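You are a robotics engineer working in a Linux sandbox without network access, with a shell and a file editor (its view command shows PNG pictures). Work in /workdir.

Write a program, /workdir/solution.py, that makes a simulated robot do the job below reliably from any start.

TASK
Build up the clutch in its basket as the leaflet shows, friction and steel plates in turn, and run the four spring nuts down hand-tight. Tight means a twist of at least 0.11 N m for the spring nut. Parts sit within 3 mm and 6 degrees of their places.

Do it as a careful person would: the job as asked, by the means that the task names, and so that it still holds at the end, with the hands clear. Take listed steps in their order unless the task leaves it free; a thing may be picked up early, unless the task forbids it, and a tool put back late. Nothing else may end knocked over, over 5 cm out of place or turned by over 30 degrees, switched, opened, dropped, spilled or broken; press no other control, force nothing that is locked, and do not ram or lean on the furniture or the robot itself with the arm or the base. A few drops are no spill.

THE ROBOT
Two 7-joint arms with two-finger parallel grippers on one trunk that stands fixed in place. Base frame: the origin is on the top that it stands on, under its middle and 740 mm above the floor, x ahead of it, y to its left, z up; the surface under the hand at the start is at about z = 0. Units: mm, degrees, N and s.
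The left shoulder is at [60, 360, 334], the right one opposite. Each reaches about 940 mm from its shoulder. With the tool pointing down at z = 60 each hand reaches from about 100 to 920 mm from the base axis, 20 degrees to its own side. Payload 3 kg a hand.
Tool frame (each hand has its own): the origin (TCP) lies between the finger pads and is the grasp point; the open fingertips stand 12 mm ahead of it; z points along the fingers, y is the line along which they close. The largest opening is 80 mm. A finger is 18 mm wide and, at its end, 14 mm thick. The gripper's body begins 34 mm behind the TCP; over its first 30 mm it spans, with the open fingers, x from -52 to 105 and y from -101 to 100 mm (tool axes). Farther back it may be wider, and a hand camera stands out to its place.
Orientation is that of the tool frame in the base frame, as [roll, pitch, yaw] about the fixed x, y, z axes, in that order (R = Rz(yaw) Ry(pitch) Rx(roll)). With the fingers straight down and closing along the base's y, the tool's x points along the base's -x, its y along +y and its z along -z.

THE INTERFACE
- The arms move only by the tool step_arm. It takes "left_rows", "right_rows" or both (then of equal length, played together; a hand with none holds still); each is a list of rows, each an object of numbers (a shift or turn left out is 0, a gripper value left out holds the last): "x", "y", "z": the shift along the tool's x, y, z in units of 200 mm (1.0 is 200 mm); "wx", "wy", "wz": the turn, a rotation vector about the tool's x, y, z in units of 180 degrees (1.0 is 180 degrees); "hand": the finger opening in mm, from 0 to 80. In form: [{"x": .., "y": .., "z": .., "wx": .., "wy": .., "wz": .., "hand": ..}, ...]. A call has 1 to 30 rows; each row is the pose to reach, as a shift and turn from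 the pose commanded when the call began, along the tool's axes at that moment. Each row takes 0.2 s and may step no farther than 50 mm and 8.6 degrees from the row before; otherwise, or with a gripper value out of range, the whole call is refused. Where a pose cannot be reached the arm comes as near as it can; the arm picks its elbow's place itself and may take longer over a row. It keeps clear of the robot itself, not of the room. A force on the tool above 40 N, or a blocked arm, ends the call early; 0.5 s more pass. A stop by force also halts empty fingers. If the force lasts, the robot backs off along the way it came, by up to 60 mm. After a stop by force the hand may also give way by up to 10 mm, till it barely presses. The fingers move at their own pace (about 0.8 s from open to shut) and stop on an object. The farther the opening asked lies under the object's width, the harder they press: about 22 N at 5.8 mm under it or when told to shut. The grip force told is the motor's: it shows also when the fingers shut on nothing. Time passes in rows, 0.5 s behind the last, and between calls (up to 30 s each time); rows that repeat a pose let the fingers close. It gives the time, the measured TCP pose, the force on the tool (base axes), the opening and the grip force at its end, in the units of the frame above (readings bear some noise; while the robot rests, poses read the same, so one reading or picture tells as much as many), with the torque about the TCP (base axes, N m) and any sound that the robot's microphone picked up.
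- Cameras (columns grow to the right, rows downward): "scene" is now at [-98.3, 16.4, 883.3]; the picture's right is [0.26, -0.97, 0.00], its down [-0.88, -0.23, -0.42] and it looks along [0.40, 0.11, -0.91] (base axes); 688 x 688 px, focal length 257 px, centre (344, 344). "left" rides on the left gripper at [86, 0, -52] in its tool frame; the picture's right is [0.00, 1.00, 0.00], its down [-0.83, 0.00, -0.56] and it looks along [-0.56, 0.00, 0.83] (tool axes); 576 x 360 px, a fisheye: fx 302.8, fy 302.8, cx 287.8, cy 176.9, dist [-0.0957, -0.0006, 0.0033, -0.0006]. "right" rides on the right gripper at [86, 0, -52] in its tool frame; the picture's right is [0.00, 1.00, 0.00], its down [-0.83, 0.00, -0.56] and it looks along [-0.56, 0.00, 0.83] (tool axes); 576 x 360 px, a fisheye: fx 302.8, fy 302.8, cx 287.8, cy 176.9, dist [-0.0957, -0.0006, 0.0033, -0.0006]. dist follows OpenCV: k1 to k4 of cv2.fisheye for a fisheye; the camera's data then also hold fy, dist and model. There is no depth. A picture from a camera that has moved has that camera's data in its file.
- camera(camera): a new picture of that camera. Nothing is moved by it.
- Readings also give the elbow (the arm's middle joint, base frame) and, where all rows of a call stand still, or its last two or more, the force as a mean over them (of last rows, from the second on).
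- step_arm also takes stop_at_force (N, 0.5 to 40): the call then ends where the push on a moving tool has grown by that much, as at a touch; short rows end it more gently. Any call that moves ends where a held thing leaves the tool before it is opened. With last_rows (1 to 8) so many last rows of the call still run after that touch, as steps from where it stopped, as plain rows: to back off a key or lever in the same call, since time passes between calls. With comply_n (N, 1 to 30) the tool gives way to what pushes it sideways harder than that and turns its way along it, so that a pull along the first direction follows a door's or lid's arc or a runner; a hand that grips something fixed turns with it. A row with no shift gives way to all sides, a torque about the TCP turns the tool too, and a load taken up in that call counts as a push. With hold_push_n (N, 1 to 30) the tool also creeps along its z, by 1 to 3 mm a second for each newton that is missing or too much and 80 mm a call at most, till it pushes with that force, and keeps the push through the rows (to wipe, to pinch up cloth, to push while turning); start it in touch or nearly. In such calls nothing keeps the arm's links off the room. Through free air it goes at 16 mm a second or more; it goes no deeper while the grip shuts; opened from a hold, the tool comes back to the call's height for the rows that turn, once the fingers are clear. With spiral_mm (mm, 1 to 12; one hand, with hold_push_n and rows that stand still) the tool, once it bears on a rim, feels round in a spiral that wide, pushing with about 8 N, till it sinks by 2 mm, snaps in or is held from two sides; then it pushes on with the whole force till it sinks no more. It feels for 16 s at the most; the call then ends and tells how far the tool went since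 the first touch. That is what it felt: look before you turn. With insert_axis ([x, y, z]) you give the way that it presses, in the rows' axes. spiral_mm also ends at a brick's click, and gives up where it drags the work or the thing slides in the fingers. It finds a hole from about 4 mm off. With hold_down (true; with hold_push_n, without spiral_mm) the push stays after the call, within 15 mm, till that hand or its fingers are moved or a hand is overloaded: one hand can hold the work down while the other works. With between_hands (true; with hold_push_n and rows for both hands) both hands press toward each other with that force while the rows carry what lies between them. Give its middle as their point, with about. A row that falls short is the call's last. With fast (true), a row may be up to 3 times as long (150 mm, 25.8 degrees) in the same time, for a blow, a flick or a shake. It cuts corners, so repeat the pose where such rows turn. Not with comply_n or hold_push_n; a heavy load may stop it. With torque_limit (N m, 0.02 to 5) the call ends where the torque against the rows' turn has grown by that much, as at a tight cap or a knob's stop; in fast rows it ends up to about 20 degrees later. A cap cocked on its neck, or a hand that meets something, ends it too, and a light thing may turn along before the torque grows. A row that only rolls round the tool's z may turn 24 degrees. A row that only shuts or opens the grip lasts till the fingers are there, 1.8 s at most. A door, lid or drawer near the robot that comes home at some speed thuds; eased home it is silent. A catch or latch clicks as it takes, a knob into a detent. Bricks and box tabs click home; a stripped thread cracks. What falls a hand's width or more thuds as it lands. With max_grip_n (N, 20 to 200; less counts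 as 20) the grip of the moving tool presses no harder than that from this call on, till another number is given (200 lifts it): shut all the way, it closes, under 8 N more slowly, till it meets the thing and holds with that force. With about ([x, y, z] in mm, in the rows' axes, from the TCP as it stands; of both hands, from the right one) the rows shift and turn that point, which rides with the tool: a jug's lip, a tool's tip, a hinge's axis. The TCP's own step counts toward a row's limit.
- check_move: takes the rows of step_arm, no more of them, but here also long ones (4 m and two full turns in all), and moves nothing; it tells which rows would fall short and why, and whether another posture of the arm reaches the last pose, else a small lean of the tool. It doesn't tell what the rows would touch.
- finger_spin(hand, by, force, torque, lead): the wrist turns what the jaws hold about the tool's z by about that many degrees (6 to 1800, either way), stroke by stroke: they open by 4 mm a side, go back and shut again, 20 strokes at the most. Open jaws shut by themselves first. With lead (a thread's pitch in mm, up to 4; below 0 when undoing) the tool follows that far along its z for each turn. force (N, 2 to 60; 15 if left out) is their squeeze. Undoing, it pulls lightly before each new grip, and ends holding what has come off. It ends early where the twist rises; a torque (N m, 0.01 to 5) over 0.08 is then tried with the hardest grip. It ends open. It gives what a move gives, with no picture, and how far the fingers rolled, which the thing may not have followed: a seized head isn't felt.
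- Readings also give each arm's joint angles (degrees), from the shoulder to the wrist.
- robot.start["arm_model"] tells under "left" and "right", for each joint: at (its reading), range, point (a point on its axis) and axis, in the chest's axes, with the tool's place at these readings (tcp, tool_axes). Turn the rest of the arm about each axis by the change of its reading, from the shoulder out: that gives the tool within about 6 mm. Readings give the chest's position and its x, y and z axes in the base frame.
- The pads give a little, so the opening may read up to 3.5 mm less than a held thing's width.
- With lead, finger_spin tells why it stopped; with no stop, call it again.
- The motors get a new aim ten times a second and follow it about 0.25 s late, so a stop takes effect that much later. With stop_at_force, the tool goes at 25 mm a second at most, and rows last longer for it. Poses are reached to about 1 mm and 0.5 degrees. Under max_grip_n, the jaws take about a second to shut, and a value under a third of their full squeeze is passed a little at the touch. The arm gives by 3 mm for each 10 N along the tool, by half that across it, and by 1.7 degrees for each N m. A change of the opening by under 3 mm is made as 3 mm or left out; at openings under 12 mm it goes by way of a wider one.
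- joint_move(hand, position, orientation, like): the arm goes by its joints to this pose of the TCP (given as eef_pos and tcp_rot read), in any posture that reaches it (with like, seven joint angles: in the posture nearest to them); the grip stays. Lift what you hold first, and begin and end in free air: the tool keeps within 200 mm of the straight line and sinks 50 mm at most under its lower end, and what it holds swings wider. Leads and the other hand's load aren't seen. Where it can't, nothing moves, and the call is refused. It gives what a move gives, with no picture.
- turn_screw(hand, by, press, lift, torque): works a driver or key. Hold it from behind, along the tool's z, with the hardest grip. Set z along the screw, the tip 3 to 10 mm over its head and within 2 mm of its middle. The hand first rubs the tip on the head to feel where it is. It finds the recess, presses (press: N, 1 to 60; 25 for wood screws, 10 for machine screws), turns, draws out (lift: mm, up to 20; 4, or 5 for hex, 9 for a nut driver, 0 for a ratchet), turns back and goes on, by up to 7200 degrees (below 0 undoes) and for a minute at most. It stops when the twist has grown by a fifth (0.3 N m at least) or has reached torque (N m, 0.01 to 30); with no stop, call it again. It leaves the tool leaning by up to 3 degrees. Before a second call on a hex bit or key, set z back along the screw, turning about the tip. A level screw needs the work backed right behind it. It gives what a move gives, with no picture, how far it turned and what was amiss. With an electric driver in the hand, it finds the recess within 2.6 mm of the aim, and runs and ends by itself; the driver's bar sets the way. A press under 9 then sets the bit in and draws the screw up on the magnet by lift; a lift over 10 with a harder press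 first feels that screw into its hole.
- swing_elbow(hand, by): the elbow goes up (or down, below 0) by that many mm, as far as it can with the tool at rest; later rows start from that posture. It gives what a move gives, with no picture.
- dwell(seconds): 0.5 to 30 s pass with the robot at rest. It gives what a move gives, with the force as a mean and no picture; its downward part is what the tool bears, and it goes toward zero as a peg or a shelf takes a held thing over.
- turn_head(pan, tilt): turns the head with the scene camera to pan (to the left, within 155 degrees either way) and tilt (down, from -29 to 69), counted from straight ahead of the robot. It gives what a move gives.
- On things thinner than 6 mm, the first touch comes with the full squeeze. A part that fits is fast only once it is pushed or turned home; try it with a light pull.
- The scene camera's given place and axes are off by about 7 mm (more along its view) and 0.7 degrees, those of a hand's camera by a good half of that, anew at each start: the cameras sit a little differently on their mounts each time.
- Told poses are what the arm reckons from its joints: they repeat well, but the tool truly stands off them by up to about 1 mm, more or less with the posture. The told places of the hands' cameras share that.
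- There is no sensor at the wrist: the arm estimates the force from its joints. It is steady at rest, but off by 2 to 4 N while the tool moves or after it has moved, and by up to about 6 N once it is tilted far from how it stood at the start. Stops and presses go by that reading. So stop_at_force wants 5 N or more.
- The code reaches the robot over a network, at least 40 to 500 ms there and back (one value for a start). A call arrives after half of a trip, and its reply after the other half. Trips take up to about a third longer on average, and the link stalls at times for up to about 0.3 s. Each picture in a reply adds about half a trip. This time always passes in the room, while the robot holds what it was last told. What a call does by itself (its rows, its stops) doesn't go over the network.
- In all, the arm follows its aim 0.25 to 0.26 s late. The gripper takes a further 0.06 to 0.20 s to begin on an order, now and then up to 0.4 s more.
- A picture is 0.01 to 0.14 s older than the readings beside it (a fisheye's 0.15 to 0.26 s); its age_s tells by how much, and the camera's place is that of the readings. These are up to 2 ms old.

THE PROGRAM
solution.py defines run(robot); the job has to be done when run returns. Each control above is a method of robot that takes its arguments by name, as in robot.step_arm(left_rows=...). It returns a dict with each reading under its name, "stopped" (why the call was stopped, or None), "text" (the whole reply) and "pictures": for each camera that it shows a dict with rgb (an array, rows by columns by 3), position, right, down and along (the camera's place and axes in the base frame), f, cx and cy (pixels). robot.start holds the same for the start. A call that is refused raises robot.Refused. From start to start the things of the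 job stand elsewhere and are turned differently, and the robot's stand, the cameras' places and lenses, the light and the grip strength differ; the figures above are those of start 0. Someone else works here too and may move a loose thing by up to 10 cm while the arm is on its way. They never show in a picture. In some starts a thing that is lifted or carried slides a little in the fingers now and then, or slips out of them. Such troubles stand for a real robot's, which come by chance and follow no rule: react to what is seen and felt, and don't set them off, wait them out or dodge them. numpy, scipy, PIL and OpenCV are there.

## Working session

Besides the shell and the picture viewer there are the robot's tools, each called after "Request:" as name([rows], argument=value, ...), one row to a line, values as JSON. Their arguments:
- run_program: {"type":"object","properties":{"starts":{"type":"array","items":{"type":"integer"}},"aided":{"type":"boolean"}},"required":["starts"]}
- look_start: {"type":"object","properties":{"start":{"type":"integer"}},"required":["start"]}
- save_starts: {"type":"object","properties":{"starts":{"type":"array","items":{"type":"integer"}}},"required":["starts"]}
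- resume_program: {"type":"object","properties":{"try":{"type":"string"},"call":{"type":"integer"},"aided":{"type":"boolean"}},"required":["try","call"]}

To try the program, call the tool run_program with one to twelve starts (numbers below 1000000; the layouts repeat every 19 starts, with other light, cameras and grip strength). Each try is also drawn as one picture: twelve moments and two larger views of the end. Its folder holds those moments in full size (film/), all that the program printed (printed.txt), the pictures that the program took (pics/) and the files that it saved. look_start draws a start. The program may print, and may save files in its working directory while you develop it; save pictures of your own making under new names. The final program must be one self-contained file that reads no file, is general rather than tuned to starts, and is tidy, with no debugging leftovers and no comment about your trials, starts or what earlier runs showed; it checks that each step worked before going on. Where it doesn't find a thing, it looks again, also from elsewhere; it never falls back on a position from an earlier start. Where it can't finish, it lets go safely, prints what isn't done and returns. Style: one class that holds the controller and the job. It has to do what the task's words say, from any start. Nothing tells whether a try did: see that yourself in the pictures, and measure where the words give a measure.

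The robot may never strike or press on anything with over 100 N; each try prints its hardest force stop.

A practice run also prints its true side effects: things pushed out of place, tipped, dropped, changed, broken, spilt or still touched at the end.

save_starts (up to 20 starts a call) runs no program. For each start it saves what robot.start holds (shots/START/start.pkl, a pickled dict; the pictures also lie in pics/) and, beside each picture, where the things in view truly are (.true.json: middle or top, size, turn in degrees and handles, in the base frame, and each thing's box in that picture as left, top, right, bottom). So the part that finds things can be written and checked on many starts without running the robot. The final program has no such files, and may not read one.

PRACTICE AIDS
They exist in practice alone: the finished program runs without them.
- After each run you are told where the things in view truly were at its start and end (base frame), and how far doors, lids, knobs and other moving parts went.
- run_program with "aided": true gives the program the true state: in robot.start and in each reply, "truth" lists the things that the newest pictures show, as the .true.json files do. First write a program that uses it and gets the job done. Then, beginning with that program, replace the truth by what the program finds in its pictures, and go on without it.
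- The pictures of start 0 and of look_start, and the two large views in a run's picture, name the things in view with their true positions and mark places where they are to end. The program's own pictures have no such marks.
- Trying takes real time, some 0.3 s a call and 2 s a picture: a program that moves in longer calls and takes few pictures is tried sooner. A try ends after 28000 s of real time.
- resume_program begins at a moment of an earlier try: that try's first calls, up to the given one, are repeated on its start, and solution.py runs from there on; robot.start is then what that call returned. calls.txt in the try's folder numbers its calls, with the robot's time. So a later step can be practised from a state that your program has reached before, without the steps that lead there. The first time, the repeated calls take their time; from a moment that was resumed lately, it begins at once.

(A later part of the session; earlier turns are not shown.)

```bash
cd /workdir; cat src/f_work.py
```

```text
    def survey(self):
        """Finds the basket, sets up both cameras on it and lists the loose parts."""
        views = [self.look_from('right', lookout) for lookout in LOOKOUTS['right']]
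        basket = self.find_basket(views[::-1][:2])
        for lookout in MORE_LOOKOUTS['right']:
            if basket is None:
                basket = self.find_basket([self.look_from('right', lookout)])
        if basket is None:
            raise RuntimeError('the basket is not to be found')
        self.set_site(basket)
        views += self.calibrate('right')[:1]
        views += [self.look_from('left', lookout) for lookout in LOOKOUTS['left']] + self.calibrate('left')[:1]
        for view in views:
            view.eye = inverse(view.told @ self.mount[view.hand])
            self.notice(view)
        for kind in ('hub', 'pressure plate'):
            self.search(kind)

    def search(self, kind, near=None):
        """Looks round, beginning near a given pose, until a loose part of this kind is known."""
        lookouts = [(hand, lookout) for hand in PARKS for lookout in LOOKOUTS[hand] + MORE_LOOKOUTS[hand]]
        if near is None:
            near = self.last_seen.get(kind, self.site @ pose(y=250 if PARTS[kind].radius > 50 else -300))
        lookouts.sort(key=lambda at: apart(self.from_around(at[0], *at[1]) @ CAMERA, near)
                      + 150 * (at[0] in self.parked))
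        for hand, lookout in lookouts:
            if any(thing.kind == kind for thing in self.loose):
                break
            self.notice(self.look_from(hand, lookout))
        return [thing for thing in self.loose if thing.kind == kind]

    # ------------------------------------------------------------ planning

    def strain(self, hand, T):
        """A rough cost of a pose for the arm; infinite where it is plainly out of reach."""
        fingers, turn = T[:3, 2], self.around(hand, T)[3]
        to_shoulder = self.base[hand] - T[:3, 3] + 207 * fingers
        aside = to_shoulder - (to_shoulder @ fingers) * fingers
        stretch = np.linalg.norm(to_shoulder - 88 * aside / np.linalg.norm(aside))
        if not (220 < stretch < 700 and -105 < turn < 195):
            return np.inf
        return 12 * ((turn - 35) / 120) ** 2 + 0.4 * max(270 - stretch, stretch - 640, 0) + 8 * (hand == 'left')

    def grasp(self, thing, yaw, pitch, heights):
        """One way to take a thing, or None where the hand has no room."""
        part, grip, (x, y, z) = PARTS[thing.kind], GRIPS[thing.kind], thing.pose[:3, 3]
        width, tips, slack, margin = grip.width, grip.tips, grip.slack, grip.opening - grip.width
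        if lean(thing.pose) > 45 and abs(pose(rz=yaw)[:3, 1] @ thing.pose[:3, 2]) < 0.7:
            T, slack = tool(x, y, z, yaw, pitch) @ pose(z=-10.3), 2.0
        else:
            if lean(thing.pose) > 45:
                width, tips, slack = part.height, 3.0, 7.0
            corner = 8.6 * np.cos(np.radians(pitch)) + 9 * abs(np.sin(np.radians(pitch)))
            T = tool(x, y, foot(part, thing.pose) + tips + corner, yaw, pitch) @ pose(z=8.6 - TIP)
        body = np.vstack([hand_points(width), hand_points(width + margin)[len(PALM):]])
        lift = max(0.5 - room(heights[0], T, body), 0)
        if lift > slack:
            return None
        T = nudged(T, 0, 0, lift)
        return Record(pose=T, yaw=yaw, pitch=pitch, width=width, opening=min(width + margin, 80), body=body,
                      cost=0.4 * abs(pitch) + 3 * lift + sum(12 * (room(wider, T, body) < 0) for wider in heights[1:]))

    def grasps(self, thing, heights):
        """The ways in which either hand may take a thing, the best first."""
        part, found = PARTS[thing.kind], []
        if 45 < lean(thing.pose) < 135:
            yaws = np.degrees(np.arctan2(*thing.pose[1::-1, 2])) + np.arange(0, 360, 90)
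        else:
            yaws = heading(thing.pose) + GRIPS[thing.kind].turn + np.arange(0, 360, part.period or 15)
        pitches = PITCHES if part.radius < 10 else PITCHES[:4] if part.height > 15 else [0]
        for yaw, pitch in product(yaws, pitches):
            take = self.grasp(thing, yaw, pitch, heights)
            for hand in PARKS if take else ():
                again = sum(h == hand and abs(wrap(y - yaw)) < 25 and abs(p - pitch) < 12 for h, y, p in thing.failed)
                found.append(Record(**{**vars(take), 'cost': take.cost + 40 * again + self.strain(hand, take.pose)}, hand=hand))
        return sorted((take for take in found if take.cost < np.inf), key=lambda take: take.cost)

    def support(self, step):
        """The fitted part that locates a step's part."""
        return [thing for thing in self.fitted if thing.kind == step.on][-1]

    def seat(self, step, support):
        """A step's part in its place, given the pose of the part that locates it."""
        x, y, _ = carry(pose(*support[:2, 3], rz=heading(support)), [*step.place, 0])
        return pose(x, y, step.foot + PARTS[step.kind].height / 2, rz=heading(support))

    def hand_at(self, step, support, held, yaw):
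        """The hand's pose, turned near yaw, that sets the held part in its place."""
        part, seat = PARTS[step.kind], self.seat(step, support)
        lying = tool(0, 0, 0, yaw) @ held
        twist = heading(lying) - heading(seat)
        return seat @ pose(rz=twist - (wrap(twist, part.period) if part.period else 0)) @ inverse(held)

    def way_in(self, step, take, held):
        """The hand's pose with the part in its place, for a part held upright from above."""
        if take.pitch or lean(take.pose @ held) > 10:
            return None
        support = self.site @ self.support(step).pose
        goals = [self.hand_at(step, support, held, heading(self.site) + GRIPS[step.kind].turn + yaw)
                 for yaw in range(0, 360, 90)]
        goal = min(goals, key=lambda T: self.strain(take.hand, T))
        return goal if self.strain(take.hand, goal) < np.inf else None

    def way_down(self, kind, take, held, heights, stand):
        """The hand's pose that sets a part down, standing or lying, where the right hand can take it from above."""
        part, best, least = PARTS[kind], None, np.inf
        places = carry(self.site, [(x, y, 0) for x, y in RACKS + (SPARE_PLACES if part.radius < 40 else [])])
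        places = sorted(places, key=lambda place: np.hypot(*(place - take.pose[:3, 3])[:2]))
        clear = [place for place in places if self.strain('right', tool(*place)) < 15
                 and all(np.hypot(*(t.pose[:3, 3] - place)[:2]) > PARTS[t.kind].radius + part.radius + 25 for t in self.loose)
                 and (part.radius > 40 or height_at(self.floor, circle(*place[:2], part.radius + 8)).max() <= BOARD)]
        for pitch in PITCHES:
            tilt = lean(tool(0, 0, 0, 0, pitch) @ held)
            off = abs(tilt - 90) if not stand else min(tilt, 180 - tilt) if kind == 'spring' else tilt
            if off > (11 if part.radius < 10 else 5):
                continue
            for (x, y, _), yaw in product(clear[:6], range(0, 360, 30)):
                T = tool(0, 0, 0, yaw, pitch)
                P = T @ held
                T = nudged(T, x - P[0, 3], y - P[1, 3], (RACK if part.radius > 40 else BOARD) - foot(part, P))
                lift = max(1 - room(heights, T, take.body), 0)
                radial = pose(rz=self.around('right', T)[1])[:3, 0]
                cost = (self.strain(take.hand, T) + 0.3 * abs(pitch) + 2 * off + 8 * lift + 0.04 * apart(T, take.pose)
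                        + (0 if stand else 40 * (1 - abs(P[:3, 2] @ radial)))
                        + (abs(wrap(heading(P) - heading(self.site), part.period)) if part.period else 0))
                if lift < 3 and cost < least:
                    best, least = nudged(T, 0, 0, lift), cost
        return best

    def maps(self, thing):
        heights = self.heights(thing)
        return [widened(heights, margin) for margin in (1, 3, 5)]

    def plan(self, things, step):
        """How to fit one of the things at once, else how to set it down better; None if none can be taken."""
        options = []
        for thing in things:
            heights = self.maps(thing)
            options += [(take, thing, heights[2]) for take in self.grasps(thing, heights)]
        options.sort(key=lambda option: option[0].cost)
        for aim in ('fit', 'stand', 'lay')[step is None:]:
            refused = []
            for take, thing, heights in options:
                if len(refused) > 24 or any(t is thing and r.hand == take.hand and abs(r.pitch - take.pitch) < 3
                                            and abs(wrap(r.yaw - take.yaw)) < 20 for r, t in refused):
                    continue
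                held = inverse(take.pose) @ thing.pose
                goal = (self.way_in(step, take, held) if aim == 'fit'
                        else self.way_down(thing.kind, take, held, heights, aim == 'stand'))
                if goal is not None:
                    self.make_way(take.hand)
                    above = nudged(take.pose, 0, 0, LOOK_HEIGHT)
                    if self.can_reach(take.hand, above, take.pose, above, nudged(goal, 0, 0, 50), goal):
                        return Record(**vars(take), thing=thing, aim=aim, goal=goal)
                    refused.append((take, thing))
        return None

    # ------------------------------------------------------------ handling

    def lower(self, hand, goal, pace, force=6):
        """Feels down to a pose; tells how far above it the hand has come to rest."""
        self.move(hand, goal, pace=pace, stop_at_force=force)
        return self.told(hand)[2, 3] - goal[2, 3]

    def holding(self, hand):
        return abs(self.width(hand) - self.load.width) < 3

    def let_go(self, hand, rise=LOOK_HEIGHT):
        self.set_fingers(hand, self.load.opening)
        self.load = None
        self.move(hand, nudged(self.aim[hand], 0, 0, 12), nudged(self.aim[hand], 0, 0, rise), pace=12, rest=1)

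    def pick(self, plan):
        """Looks at the planned thing from close by and takes it; tells whether the hand holds it."""
        hand, thing, part, expected = plan.hand, plan.thing, PARTS[plan.thing.kind], plan.thing.pose
        self.last_seen[thing.kind] = expected
        thing.failed.append((hand, plan.yaw, plan.pitch))
        if not self.travel(hand, nudged(plan.pose, 0, 0, LOOK_HEIGHT), min(plan.opening + abs(plan.pitch) / 2, 80)):
            return False
        far = self.look(hand)
        self.notice(far, thing)
        if not any(t is thing for t in self.loose):
            return False
        change = numbers(thing.pose @ inverse(expected))[3:]
        turn = wrap(change[2], part.period) if part.period else 0
        if 45 < lean(thing.pose) < 135:
            turn = wrap(np.degrees(np.arctan2(*thing.pose[1::-1, 2]) - np.arctan2(*expected[1::-1, 2])), 180 if thing.kind == 'spring' else 360)
        if apart(thing.pose, expected) > 12 or abs(turn) > 20 or abs(lean(thing.pose) - lean(expected)) > 45:
            thing.failed.pop()
            return False
        take = self.grasp(thing, plan.yaw + turn, plan.pitch, self.maps(thing))
        if take is None:
            return False
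        self.move(hand, nudged(take.pose, 0, 0, 30), opening=take.opening, pace=12, rest=1)
        if self.lower(hand, take.pose, 4) > 1.6:
            self.rise(hand, LOOK_HEIGHT, pace=12)
            return False
        self.set_fingers(hand, 0 if take.opening > take.width else take.width + 9)
        self.load = Record(kind=thing.kind, width=take.width, opening=take.opening, body=take.body, pose=take.pose, hand=hand)
        if not self.holding(hand):
            self.let_go(hand)
            return False
        self.load.width = self.width(hand)
        self.load.held = self.measure_hold(far, self.look(hand), part, thing.pose)
        self.forget(thing)
        return True

    def measure_hold(self, far, near, part, seen):
        """The part's pose in the hand, from the pictures before and after gripping; the fingers have centred it."""
        hand = self.told(near.hand)
        held = inverse(hand) @ seen
        centring = pose(y=-held[1, 3])

        def before(x):
            return hand @ nudged(held, *x[:6])

        def after(x):
            return nudged(centring @ held, x[0] + x[6], x[7], x[2], x[3], x[4], x[5] + x[8])

        x, _ = fit([(far, part, lambda x: far.eye @ before(x), ()), (near, part, lambda x: near.eye @ hand @ after(x), ())],
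                   (1.5, 1.5, 0.7, 0.4, 0.4, 1.5, 0.2 + 0.5 * (part.radius > 30), 0.5, 2))
        return after(x)

    def set_down(self, hand, goal):
        """Carries the load to a free place and leaves it there."""
        kind = self.load.kind
        self.travel(hand, nudged(goal, 0, 0, 14))
        if self.holding(hand):
            self.lower(hand, nudged(goal, 0, 0, -0.5), 2)
            self.load.pose = self.told(hand) @ self.load.held
        else:
            self.load.pose = None
        placed = self.load.pose
        self.load.opening += 8 * np.sign(self.load.opening - self.load.width) * (PARTS[kind].radius < 10)
        self.let_go(hand)
        self.last_seen[kind] = self.told(hand)
        if placed is not None:
            thing = Record(kind=kind, pose=placed, share=0, range=0, failed=[])
            self.loose.append(thing)
            self.notice(self.look(hand), thing)

    def sight_assembly(self, view, step, part, placed, spread):
        """Fits the assembly and one more part to a picture.

        Gives the pose of the basket, of the part that locates the step, and the further part's share and pose.
        """
        site, support = self.seen_site[view.hand], self.support(step)
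        solids = [(PARTS[t.kind], view.eye @ site @ t.pose, t) for t in self.fitted if PARTS[t.kind].height > 5]
        solids.append((part, view.eye @ placed, None))

        def shifted(x):
            return nudged(site, *x[6:9], 0, 0, x[9])

        def located(x):
            return nudged(shifted(x) @ support.pose, *x[10:12], 0, 0, 0, x[12])

        def sight(solid, thing, where):
            return view, solid, lambda x: view.eye @ where(x), [(p, T) for p, T, t in solids if t is not thing]

        sights = [sight(part, None, lambda x: nudged(placed, *x[:6])), sight(PARTS[step.on], support, located)]
        if step.on != 'basket':
            sights.append(sight(PARTS['basket'], self.fitted[0], lambda x: shifted(x) @ self.fitted[0].pose))
        play = [0.01] * 3 if step.on == 'basket' else [0.3, 0.3, 0.7]
        x, shares = fit(sights, [*spread, 1.5, 1.5, 0.5, 0.5, *play], 3.5)
        self.seen_site[view.hand] = shifted(x)
        return Record(site=shifted(x), support=located(x), pose=nudged(placed, *x[:6]), share=shares[0], shares=shares)

    def install(self, hand, step, goal):
        """Brings the load over its place, lines it up by eye and feels it in; tells whether it is in place."""
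        part, yaw, hover = PARTS[step.kind], heading(goal), step.entry + 4 - step.foot
        self.travel(hand, nudged(goal, 0, 0, 116 - step.foot))
        for attempt in range(3):
            if not self.holding(hand):
                break
            self.lower(hand, nudged(goal, 0, 0, hover), 5)
            self.move(hand, self.aim[hand])
            seen = self.sight_assembly(self.look(hand), step, part, self.told(hand) @ self.load.held, (0.3, 0.3, 0.3, 0.4, 0.4, 0.7))
            self.load.held = inverse(self.told(hand)) @ seen.pose
            goal = self.hand_at(step, seen.support, self.load.held, yaw)
            self.move(hand, nudged(goal, 0, 0, hover), pace=3, rest=1)
            under_tips = DRUM_TOP if step.kind.endswith(('n plate', 'l plate')) else step.foot
            rest = max(under_tips + TIP - goal[2, 3], THREAD if step.kind == 'nut' else 0, 0)
            if self.lower(hand, nudged(goal, 0, 0, rest - 2), 2) < 4:
                return self.finish(hand, step)
            self.move(hand, nudged(goal, 0, 0, hover), pace=5)
        raise RuntimeError(f'the {step.kind} does not go in')

    def finish(self, hand, step):
        if step.kind == 'nut':
            for _ in range(8):
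                self.state = self.robot.finger_spin(hand=hand, by=1800, force=15, torque=NUT_TORQUE, lead=THREAD_PITCH)
                self.aim[hand] = self.told(hand)
                if self.state['stopped']:
                    break
        self.let_go(hand, 135 - min(self.aim[hand][2, 3], 105))
        seat = self.seat(step, self.seen_site[hand] @ self.support(step).pose)
        seen = self.sight_assembly(self.look(hand), step, PARTS[step.kind], seat, (1, 1, 1.5, 1.5, 1.5, 2))
        self.fitted.append(Record(kind=step.kind, pose=inverse(seen.site) @ seen.pose))
        return True

    # ------------------------------------------------------------ the job

    def work_on(self, step):
        """One go at a step: fits its part, or at least brings that nearer."""
        things = self.search(step.kind)
        if not things:
            raise RuntimeError(f'no {step.kind} is to be found')
        plan = self.plan(things, step)
        if plan is None:
            raise RuntimeError(f'no {step.kind} can be taken')
        if self.pick(plan):
            if plan.aim == 'fit':
                self.install(plan.hand, step, plan.goal)
            else:
                self.set_down(plan.hand, plan.goal)

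    def build(self):
        if self.site is None:
            self.survey()
        while len(self.fitted) <= len(STEPS):
            done = len(self.fitted)
            for _ in range(16):
                if len(self.fitted) == done:
                    self.work_on(STEPS[done - 1])
            if len(self.fitted) == done:
                raise RuntimeError(f'the {STEPS[done - 1].kind} could not be fitted')

    def run(self):
        try:
            self.build()
            print('The clutch is built up and its nuts are tight.')
        except (RuntimeError, self.robot.Refused) as trouble:
            print(f'Not finished: {trouble}. Still to fit:', ', '.join(s.kind for s in STEPS[max(len(self.fitted) - 1, 0):]))
        for hand in PARKS:
            self.park(hand)


def run(robot):
    ClutchJob(robot).run()
```

```bash
cd /workdir; cat devrun.py dw.py mk.sh solution.py; ls runs | tail -30; ls runs/017_start0
```

```text
"""Development wrapper: traces the job into log.txt, pickles its state, resumes from a pickle."""
import sys,os,pickle,time,traceback,resource,json
sys.path.insert(0,'/workdir')
import numpy as np
import clutch
from clutch import *
cv2.setNumThreads(1)
np.set_printoptions(precision=2,suppress=True,linewidth=220)
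LOG=None
def log(*a): print(*a,file=LOG,flush=True)
NAMES={'thrust washer':'washer','clutch hub':'hub','lifter plate':'lifter','clutch spring':'spring','release bearing':'bearing','push pin':'pin','spring nut':'nut'}
def short(v):
    if isinstance(v,np.ndarray) and v.shape==(4,4):
        if v[2,2]<-0.3 and abs(v[2,1])<0.3: return '<%.1f %.1f %.1f yaw %.1f tilt %.1f>'%(*v[:3,3],heading(v),180-lean(v))
        return '<%.2f %.2f %.2f yaw %.1f lean %.1f ax %.2f %.2f>'%(*v[:3,3],heading(v),lean(v),*v[:2,2])
    if isinstance(v,Record):
        if hasattr(v,'rgb'): return 'view%s'%getattr(v,'n','')
        if hasattr(v,'slabs'): return 'part'
        return '{'+' '.join('%s=%s'%(k,short(x)) for k,x in vars(v).items() if k not in('body','failed','place','entry','on'))+'}'
    if isinstance(v,(list,tuple)): return '['+', '.join(map(short,v))+']' if len(v)<7 else '[..%d]'%len(v)
    if isinstance(v,np.ndarray) and v.size>20: return 'array'
    if isinstance(v,(float,np.floating)): return '%.2f'%v
    return str(v)
class Spy:
    def __init__(s,robot,n=0): s.r=robot; s.start=robot.start; s.Refused=robot.Refused; s.n=n; s.truth=[]; s.t=0
    def __getattr__(s,name):
        def call(**kw):
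            s.n+=1
            try: r=getattr(s.r,name)(**kw)
            except s.Refused as e: log('   #%d'%s.n,name,'REFUSED',e); raise
            s.t=r.get('time_s',s.t)
            if r.get('truth'): s.truth=r['truth']
            h='left' if 'left_rows' in kw or kw.get('hand')=='left' else 'right'
            extra={k:v for k,v in r.items() if not k.startswith(('left_','right_','chest','head','text','time','pict','stopped','truth'))}
            if name=='check_move':
                if 'every row' not in r['text']: log('   #%d check'%s.n,str(extra)[:330])
            elif name!='camera' and (r['stopped'] or extra or name!='step_arm' or len(kw)>1 or (len(kw[h+'_rows'])==1 and 'hand' in kw[h+'_rows'][0])):
                log('   #%d t%.0f'%(s.n,s.t),name[:6],h[0],r[h+'_eef_pos'],'F',r[h+'_contact_force'],'M',r[h+'_wrist_torque'],'w',r[h+'_grip_width'],r[h+'_grip_force'],str(r['stopped'] or '')[:170],str(extra)[:300] if extra else '')
            return r
        return call
class Dev(ClutchJob):
    def look(s,hand):
        v=super().look(hand); v.n=s.robot.n
        pickle.dump(dict(n=v.n,hand=hand,eye=v.eye,width=s.width(hand),tool=s.told(hand),mount=numbers(s.mount[hand]),position=v.position,truth=s.robot.truth,load=s.load and Record(**{k:x for k,x in vars(s.load).items() if k!='body'}),fitted=s.fitted,site=s.seen_site.get(hand),loose=s.loose),open('looks.pkl','ab'))
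        return v
    def truth(s,kind,T):
        c=[t for t in s.robot.truth if NAMES.get(t['name'],t['name'])==kind]
        if c: t=min(c,key=lambda t:np.linalg.norm(t['centre']-T[:3,3])); log('      truth',kind,t['centre'],t['yaw'],t['tilt'])
    def work_on(s,step):
        pickle.dump({k:v for k,v in vars(s).items() if k not in('robot','state','floor')},open('job_%d.pkl'%s.robot.n,'wb'))
        log('== step',len(s.fitted),step.kind,'call',s.robot.n,'t %.0f cpu %.0f'%(s.robot.t,time.process_time()))
        if len(s.fitted)>s.stop_after: raise RuntimeError('dev stop')
        return super().work_on(step)
    def notice(s,view,wanted=None):
        old=list(s.loose); super().notice(view,wanted)
        for t in s.loose:
            if t is wanted or not any(t is o for o in old): log('   seen' if t is wanted else '   new',short(view),short(t))
        for o in old:
            if not any(t is o for t in s.loose): log('   gone',short(view),short(o))
        if wanted: s.truth(wanted.kind,wanted.pose)
    def sight_assembly(s,view,step,part,placed,*a,**k):
        r=super().sight_assembly(view,step,part,placed,*a,**k); log('   sight',short(view),'moved',numbers(inverse(pose(*placed[:3,3]))@r.pose@inverse(placed)@pose(*placed[:3,3])),short(r)); s.truth(step.kind,r.pose); return r
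def traced(name):
    f=getattr(Dev,name)
    def g(s,*a,**k):
        r=f(s,*a,**k); log('  ',name,' '.join(short(x) for x in a if isinstance(x,str)),'->',short(r)); return r
    setattr(Dev,name,g)
for n in 'plan pick measure_hold install solve_mount find_basket lower tighten check_seat settle'.split():
    if hasattr(Dev,n): traced(n)
def run(robot,resume=None,stop_after=99,hook=None):
    global LOG
    LOG=open('log.txt','w')
    j=Dev(Spy(robot,int(resume.split('_')[-1][:-4]) if resume else 0)) if not resume or 'arm_model' in robot.start else None
    if resume:
        j=Dev.__new__(Dev); vars(j).update(pickle.load(open('/workdir/runs/'+resume,'rb'))); j.robot=Spy(robot,int(resume.split('_')[-1][:-4])); j.floor=np.zeros(MAP_SIZE,np.float32)
        keep=j.fitted,j.seen_site; j.set_site(j.site); j.fitted,j.seen_site=keep
        j.state=robot.start if 'left_eef_pos' in robot.start else j.robot.dwell(seconds=0.5)
    j.stop_after=stop_after
    try: (hook or Dev.run)(j)
    except Exception: log(traceback.format_exc()); print(traceback.format_exc()[-700:])
    print('fitted',len(j.fitted)-1,'calls',j.robot.n,'t %.0f cpu %.0f mem %d'%(j.robot.t,time.process_time(),resource.getrusage(0).ru_maxrss/1024))
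"""offline helpers"""
import json,glob,pickle,re,ast,time,sys
try: from clutch import *
except ImportError: from core import *
np.set_printoptions(precision=2,suppress=True,linewidth=170)
MOUNTS=pickle.load(open('/workdir/mounts.pkl','rb'))
def load(f,opening=80,mount=np.zeros(6)):
    d=json.load(open(f[:-4]+'.json')); d['rgb']=cv2.imread(f)[:,:,::-1].copy(); d.pop('hand',None)
    v=prepare(d,CAMERA@pose(*mount),opening); v.hand='left' if 'left' in f else 'right'; v.name=f.split('/')[-1][:-4]; v.eye=inverse(v.told@pose(*mount)); return v
def pics(s,c,cal=True): return [load(f,80,MOUNTS[s,c] if cal else np.zeros(6)) for f in sorted(glob.glob(f'/workdir/runs/014_start{s}/pics/*_{c}.png'))[1:]]
NAMES={'thrust washer':'washer','clutch hub':'hub','lifter plate':'lifter','clutch spring':'spring','release bearing':'bearing','push pin':'pin','spring nut':'nut'}
TR={}
for l in open('/workdir/all_truth.txt'):
    if l.startswith('START'): s=int(l.split()[1]); TR[s]=[]; continue
    m=re.match(r'\s+([a-z ]+) (\[.*?\]) (\[.*?\]) (\S+) (\d+)',l); TR[s].append((NAMES.get(m[1],m[1]),np.array(ast.literal_eval(m[2])),float(m[4]),int(m[5])))
def dots(view,part,placed,others=()):
    T=view.eye@placed; P,_=edges(part,inverse(T)[:3,3]); P=carry(T,P); return project(view,P[in_sight(view,P,[(o,view.eye@t) for o,t in others])])
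def overlay(view,items,size=400,margin=10,others=(),text='',whole=False):
    U=[dots(view,p,T,others) for p,T in items]
    A=np.vstack(U) if sum(map(len,U)) and not whole else np.array([[0,0],[576,360.]]); lo,hi=A.min(0)-margin,A.max(0)+margin; c=(lo+hi)/2; s=size/max(hi-lo)
    H=size*5//8 if whole else size
    M=np.array([[-s,0,size/2+s*c[0]],[0,-s,H/2+s*c[1]]])
    im=view.rgb[:,:,::-1].astype(np.float32); im=cv2.warpAffine(im,M,(size,H),flags=cv2.INTER_CUBIC)
    im=np.clip(im/np.percentile(im,99)*255,0,255); im=np.ascontiguousarray((255*(im/255)**0.75).astype(np.uint8))
    for k,u in enumerate(U):
        for p in u@M[:,:2].T+M[:,2]: cv2.circle(im,tuple(np.rint(p*16).astype(int)),6 if whole else 12,[(0,255,0),(255,255,0),(255,0,255)][k%3],-1,cv2.LINE_AA,4)
    cv2.putText(im,getattr(view,'name','')+' '+text,(4,14),0,0.45,(0,255,255),1)
    return im
def sheet(ims,cols=3,out='/workdir/v/a.png'):
    ims=list(ims)
    while len(ims)%cols: ims.append(ims[0]*0)
    cv2.imwrite(out,np.vstack([np.hstack(ims[i:i+cols]) for i in range(0,len(ims),cols)]))
cd /workdir; cat src/a_geometry.py src/b_parts.py src/c_pictures.py src/d_room.py src/e_job.py src/f_*.py > clutch.py
import sys; sys.path.insert(0,'/workdir')
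import devrun
def run(robot): devrun.run(robot,stop_after=13)
002_start0
003_start0
004_start0
005_start0
006_start0
007_start0
008_start0
009_start0
010_start0
011_start0
012_start0
013_start0
014_start11
014_start13
014_start16
014_start17
014_start6
014_start7
015_start0
016_start0
017_start0
calls.txt
film
film.png
job_31.pkl
job_49.pkl
job_66.pkl
log.txt
looks.pkl
pics
printed.txt
solution.py
```

```bash
cd /workdir; grep -v "joints allow" runs/017_start0/log.txt | cut -c1-260 | tail -70; echo; grep -c . runs/017_start0/log.txt; sed -n 60,100p runs/017_start0/calls.txt | cut -c1-220; cat runs/017_start0/printed.txt | cut -c1-300
```

```text
   solve_mount right -> True
   solve_mount left -> True
   new view3 {kind=lifter pose=<260.26 -4.60 13.42 yaw 0.1 lean 0.1 ax -0.00 -0.00> share=0.49 range=347.17}
   new view3 {kind=nut pose=<234.84 -234.36 16.36 yaw -0.1 lean 0.1 ax 0.00 0.00> share=0.72 range=264.59}
   new view3 {kind=nut pose=<272.89 -246.23 16.40 yaw 0.2 lean 0.2 ax 0.00 0.00> share=0.76 range=253.82}
   new view3 {kind=spring pose=<203.16 -92.04 21.00 yaw -0.0 lean 0.0 ax 0.00 -0.00> share=0.60 range=308.49}
   new view3 {kind=spring pose=<104.47 -126.33 12.05 yaw -0.1 lean 0.1 ax -0.00 -0.00> share=0.55 range=354.17}
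   new view3 {kind=nut pose=<309.75 -243.19 16.43 yaw -0.4 lean 0.2 ax 0.00 0.00> share=0.81 range=248.22}
   new view3 {kind=spring pose=<177.18 -229.83 8.98 yaw 88.7 lean 90.0 ax 0.02 1.00> share=0.42 range=296.43}
   new view3 {kind=spring pose=<103.26 -231.25 11.97 yaw -0.9 lean 0.1 ax 0.00 0.00> share=0.52 range=337.91}
   new view3 {kind=pin pose=<339.51 1.74 16.96 yaw 111.5 lean 90.0 ax -0.37 0.93> share=0.52 range=342.34}
   new view3 {kind=nut pose=<291.94 -309.11 7.34 yaw 0.0 lean 0.0 ax 0.00 0.00> share=0.54 range=269.41}
   new view5 {kind=steel plate pose=<458.52 -188.71 16.90 yaw 0.1 lean 0.1 ax -0.00 -0.00> share=0.63 range=408.92}
   new view5 {kind=bearing pose=<322.01 -99.00 13.31 yaw -0.3 lean 0.2 ax 0.00 0.00> share=0.35 range=303.68}
   new view7 {kind=steel plate pose=<459.81 -28.83 17.05 yaw -0.4 lean 0.2 ax -0.00 0.00> share=0.69 range=330.38}
   new view7 {kind=washer pose=<340.82 4.97 17.07 yaw 0.4 lean 0.2 ax 0.00 -0.00> share=0.64 range=280.25}
   gone view7 {kind=pin pose=<339.51 1.74 16.96 yaw 111.5 lean 90.0 ax -0.37 0.93> share=0.52 range=342.34}
   new view11 {kind=pin pose=<352.68 -54.65 17.91 yaw -0.3 lean 0.1 ax -0.00 0.00> share=0.45 range=261.66}
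   new view21 {kind=pressure plate pose=<318.24 497.89 17.37 yaw -3.2 lean 0.6 ax -0.01 -0.01> share=0.78 range=254.46}
   new view21 {kind=hub pose=<281.06 321.96 36.38 yaw 79.7 lean 0.9 ax -0.01 -0.01> share=0.55 range=287.74}
   new view21 {kind=friction plate pose=<458.96 291.06 17.71 yaw 45.0 lean 0.3 ax -0.01 -0.00> share=0.55 range=326.65}
   new view21 {kind=friction plate pose=<458.39 132.91 17.52 yaw -0.0 lean 0.0 ax -0.00 -0.00> share=0.63 range=435.77}
   new view23 {kind=friction plate pose=<460.46 449.26 18.13 yaw 44.9 lean 0.5 ax -0.00 -0.01> share=0.44 range=302.14}
== step 1 washer call 31 t 73 cpu 9
   plan  -> {pose=<340.8 5.0 26.0 yaw 90.4 tilt 0.0> yaw=90.43 pitch=0 width=38 opening=52 cost=12.01 hand=right thing={kind=washer pose=<340.82 4.97 17.07 yaw 0.4 lean 0.2 ax 0.00 -0.00> share=0.64 range=280.25} aim=fit goal=<282.7 129.9 53.1 yaw 90.1 tilt 0.
   seen view35 {kind=washer pose=<340.89 3.78 17.50 yaw 0.0 lean 0.4 ax -0.00 -0.01> share=0.53 range=138.29}
      truth washer [340.0, 5.0, 18.0] -90.0 0
   lower right -> -0.17
   measure_hold  -> <-0.9 -0.7 8.8 yaw 90.6 tilt 0.6>
   pick  -> True
   lower right -> 0.28
   sight view44 moved [ 0.09  0.72 -0.13 -1.73 -0.01 -0.02] {site=<282.74 130.13 -0.22 yaw 0.1 lean 0.0 ax 0.00 0.00> support=<282.74 130.13 34.98 yaw 0.1 lean 0.0 ax 0.00 0.00> pose=<283.27 131.20 66.86 yaw -0.6 lean 1.4 ax -0.01 0.02> share=0.31 shares=[0.31
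      truth washer [282.0, 131.0, 67.0] -90.0 1
   lower right -> 2.90
   sight view49 moved [-0.44  0.48 -1.4   2.65 -1.03  0.01] {site=<282.49 130.57 -0.47 yaw 0.1 lean 0.0 ax 0.00 0.00> support=<282.49 130.57 34.73 yaw 0.1 lean 0.0 ax 0.00 0.00> pose=<282.30 130.61 42.80 yaw 0.1 lean 2.8 ax -0.02 -0.05> share=0.71 shares=[0.71
      truth washer [282.0, 130.0, 45.0] -90.0 0
   install right -> True
== step 2 hub call 49 t 113 cpu 9
   plan  -> {pose=<281.1 322.0 45.6 yaw 124.7 tilt 0.0> yaw=124.67 pitch=0 width=62.70 opening=78.00 cost=0.26 hand=right thing={kind=hub pose=<281.06 321.96 36.38 yaw 79.7 lean 0.9 ax -0.01 -0.01> share=0.55 range=287.74} aim=fit goal=<282.8 130.0 83.9 yaw 13
   seen view52 {kind=hub pose=<282.46 322.85 37.87 yaw 79.9 lean 0.3 ax -0.00 0.01> share=0.38 range=137.98}
      truth hub [282.0, 323.0, 39.0] 170.0 0
   lower right -> -0.46
   measure_hold  -> <0.2 -0.5 9.2 yaw 45.0 tilt 0.2>
   pick  -> True
   lower right -> -0.17
   sight view61 moved [ 0.5  -0.38  0.56  0.09 -0.06  0.1 ] {site=<282.85 130.03 -0.20 yaw 0.3 lean 0.0 ax 0.00 0.00> support=<282.85 130.03 35.00 yaw 0.3 lean 0.0 ax 0.00 0.00> pose=<283.62 129.56 104.42 yaw 90.3 lean 1.3 ax 0.00 0.02> share=0.30 shares=[0.3 
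      truth hub [283.0, 130.0, 105.0] -180.0 1
   lower right -> 2.72
   sight view66 moved [-0.04 -0.11 -0.16 -0.13 -0.08  0.31] {site=<283.06 129.86 -0.12 yaw 0.1 lean 0.0 ax 0.00 0.00> support=<283.06 129.86 35.08 yaw 0.1 lean 0.0 ax 0.00 0.00> pose=<282.82 129.92 74.54 yaw 0.6 lean 0.2 ax -0.00 0.00> share=0.32 shares=[0.32 
      truth hub [282.0, 130.0, 76.0] -180.0 0
   install right -> True
== step 3 friction plate call 66 t 139 cpu 10
   plan  -> {pose=<458.4 132.9 24.5 yaw 90.0 tilt 0.0> yaw=89.98 pitch=0 width=57 opening=42 cost=0.01 hand=right thing={kind=friction plate pose=<458.39 132.91 17.52 yaw -0.0 lean 0.0 ax -0.00 -0.00> share=0.63 range=435.77} aim=fit goal=<282.7 129.9 57.8 yaw
   seen view69 {kind=friction plate pose=<460.69 129.44 17.97 yaw 45.1 lean 0.1 ax 0.00 -0.00> share=0.54 range=134.25}
      truth friction plate [460.0, 130.0, 18.0] -90.0 0
   lower right -> 0.13
   measure_hold  -> <0.9 -1.1 7.2 yaw 45.0 tilt 0.2>
   pick  -> True
   lower right -> 0.03
   sight view78 moved [-0.11  0.17 -0.43  0.02 -0.07  0.11] {site=<282.79 130.48 -0.42 yaw 0.2 lean 0.0 ax 0.00 0.00> support=<282.79 130.48 34.78 yaw 0.2 lean 0.0 ax 0.00 0.00> pose=<282.67 129.48 77.94 yaw 45.3 lean 0.1 ax 0.00 -0.00> share=0.55 shares=[0.55
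      truth friction plate [282.0, 130.0, 78.0] -90.0 0
   lower right -> 5.70
   lower right -> -0.46
   sight view84 moved [-0.    0.09  0.11  0.01 -0.    0.05] {site=<282.75 130.48 -0.48 yaw 0.2 lean 0.0 ax 0.00 0.00> support=<282.75 130.48 34.72 yaw 0.2 lean 0.0 ax 0.00 0.00> pose=<281.77 130.97 78.14 yaw 45.4 lean 0.1 ax 0.00 -0.00> share=0.54 shares=[0.54
      truth friction plate [281.0, 132.0, 78.0] -90.0 0
   lower right -> 4.60
   lower right -> -0.26
   sight view90 moved [-0.14 -0.48  0.06  0.27 -0.03  0.05] {site=<282.70 130.11 -0.39 yaw 0.2 lean 0.0 ax 0.00 0.00> support=<282.70 130.11 34.81 yaw 0.2 lean 0.0 ax 0.00 0.00> pose=<281.85 130.95 78.30 yaw 45.3 lean 0.1 ax -0.00 0.00> share=0.53 shares=[0.53
      truth friction plate [281.0, 132.0, 78.0] -90.0 0
   lower right -> 6.10

136
60 129.9 s step_arm
61 130.1 s camera
62 131.4 s step_arm
63 135.5 s step_arm
64 136.6 s step_arm
65 138.7 s step_arm
66 139.0 s camera
67 139.4 s check_move
68 142.6 s step_arm
69 142.8 s camera
70 144.4 s step_arm
71 146.8 s step_arm
72 152.5 s step_arm
73 152.7 s camera
74 154.1 s step_arm
75 156.8 s step_arm
76 159.1 s step_arm
77 160.0 s step_arm
78 160.2 s camera
79 161.6 s step_arm
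80 163.6 s step_arm
81 164.7 s step_arm
82 165.7 s step_arm
83 166.6 s step_arm
84 166.8 s camera
85 168.1 s step_arm
86 170.4 s step_arm
87 171.6 s step_arm
88 172.5 s step_arm
89 173.4 s step_arm
90 173.6 s camera
91 174.9 s step_arm
92 177.0 s step_arm
93 178.1 s step_arm
94 179.7 s step_arm
95 186.0 s step_arm
Not finished: the friction plate does not go in. Still to fit: friction plate, steel plate, friction plate, steel plate, friction plate, pressure plate, spring, spring, spring, spring, lifter, nut, nut, nut, nut, bearing, pin
fitted 2 calls 95 t 186 cpu 10 mem 304
```

```bash
cd /workdir; ls start0 start0/pics shots | head -40; sed -n 1,25p all_truth.txt; ls runs/017_start0/pics | head -50
```

```text
shots:
0
1
10
11
12
13
14
15
16
17
18
2
3
4
5
6
7
8
9

start0:
pics

start0/pics:
000_left.json
000_left.png
000_right.json
000_right.png
000_scene.json
000_scene.png
START 0 [542.8, 278.1, 350.0] [545.1, -201.6, 348.9] [14.9, 65.2] [-98.3  16.4 883.3] [0.0, 0.2, 333.9]
    clutch hub [282.0, 323.0, 39.0] [110.0, 110.0, 59.0] 170.0 0 [9.0, 68.0] 
    clutch spring [102.0, -231.0, 12.0] [18.0, 18.0, 24.0] -36.0 0 [0.0, 24.0] 
    clutch spring [105.0, -126.0, 12.0] [18.0, 18.0, 24.0] -68.0 0 [0.0, 24.0] 
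    clutch spring [178.0, -234.0, 9.0] [18.0, 18.0, 24.0] 90.0 90 [-2.0, 20.0] 
    clutch spring [203.0, -92.0, 21.0] [18.0, 18.0, 24.0] -116.0 0 [9.0, 33.0] 
    friction plate [460.0, 130.0, 18.0] [127.0, 127.0, 3.0] -90.0 0 [16.0, 19.0] 
    friction plate [460.0, 290.0, 18.0] [127.0, 127.0, 3.0] -90.0 0 [16.0, 19.0] 
    friction plate [460.0, 450.0, 18.0] [127.0, 127.0, 3.0] -90.0 0 [16.0, 19.0] 
    lifter plate [260.0, -5.0, 14.0] [58.0, 58.0, 10.0] -90.0 0 [9.0, 19.0] 
    pressure plate [318.0, 498.0, 17.0] [111.0, 111.0, 16.0] 87.0 0 [9.0, 25.0] 
    push pin [352.0, -55.0, 18.0] [16.0, 16.0, 18.0] -16.0 0 [9.0, 27.0] 
    release bearing [321.0, -99.0, 14.0] [26.0, 26.0, 9.0] -180.0 0 [9.0, 18.0] 
    spring nut [309.0, -243.0, 17.0] [16.0, 16.0, 15.0] -23.0 0 [9.0, 24.0] 
    steel plate [460.0, -190.0, 17.0] [111.0, 111.0, 2.0] -90.0 0 [16.0, 18.0] 
    steel plate [460.0, -30.0, 17.0] [111.0, 111.0, 2.0] -90.0 0 [16.0, 18.0] 
    thrust washer [340.0, 5.0, 18.0] [38.0, 38.0, 3.0] -90.0 0 [16.0, 19.0] 
START 1 [481.5, 214.0, 320.3] [635.0, -218.7, 314.2] [13.5, 66.4] [-98.1  14.9 878.6] [-0.1, 0.1, 334.0]
    clutch hub [243.0, 290.0, 39.0] [110.0, 110.0, 59.0] 180.0 0 [9.0, 68.0] 
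    clutch spring [207.0, -145.0, 21.0] [18.0, 18.0, 24.0] 162.0 0 [9.0, 33.0] 
    clutch spring [269.0, -207.0, 21.0] [18.0, 18.0, 24.0] -47.0 0 [9.0, 33.0] 
    clutch spring [286.0, -305.0, 12.0] [18.0, 18.0, 24.0] 36.0 0 [0.0, 24.0] 
    clutch spring [316.0, -125.0, 21.0] [18.0, 18.0, 24.0] -178.0 0 [9.0, 33.0] 
    friction plate [460.0, 130.0, 18.0] [127.0, 127.0, 3.0] -90.0 0 [16.0, 19.0] 
    friction plate [460.0, 290.0, 18.0] [127.0, 127.0, 3.0] -90.0 0 [16.0, 19.0] 
000_left.json
000_left.png
000_right.json
000_right.png
000_scene.json
000_scene.png
004_right.json
004_right.png
006_right.json
006_right.png
009_right.json
009_right.png
011_right.json
011_right.png
014_right.json
014_right.png
016_right.json
016_right.png
019_right.json
019_right.png
022_right.json
022_right.png
028_left.json
028_left.png
030_left.json
030_left.png
033_left.json
033_left.png
035_left.json
035_left.png
038_left.json
038_left.png
041_left.json
041_left.png
047_right.json
047_right.png
052_right.json
052_right.png
058_right.json
058_right.png
064_right.json
064_right.png
068_right.json
068_right.png
072_right.json
072_right.png
079_right.json
079_right.png
085_right.json
085_right.png
```

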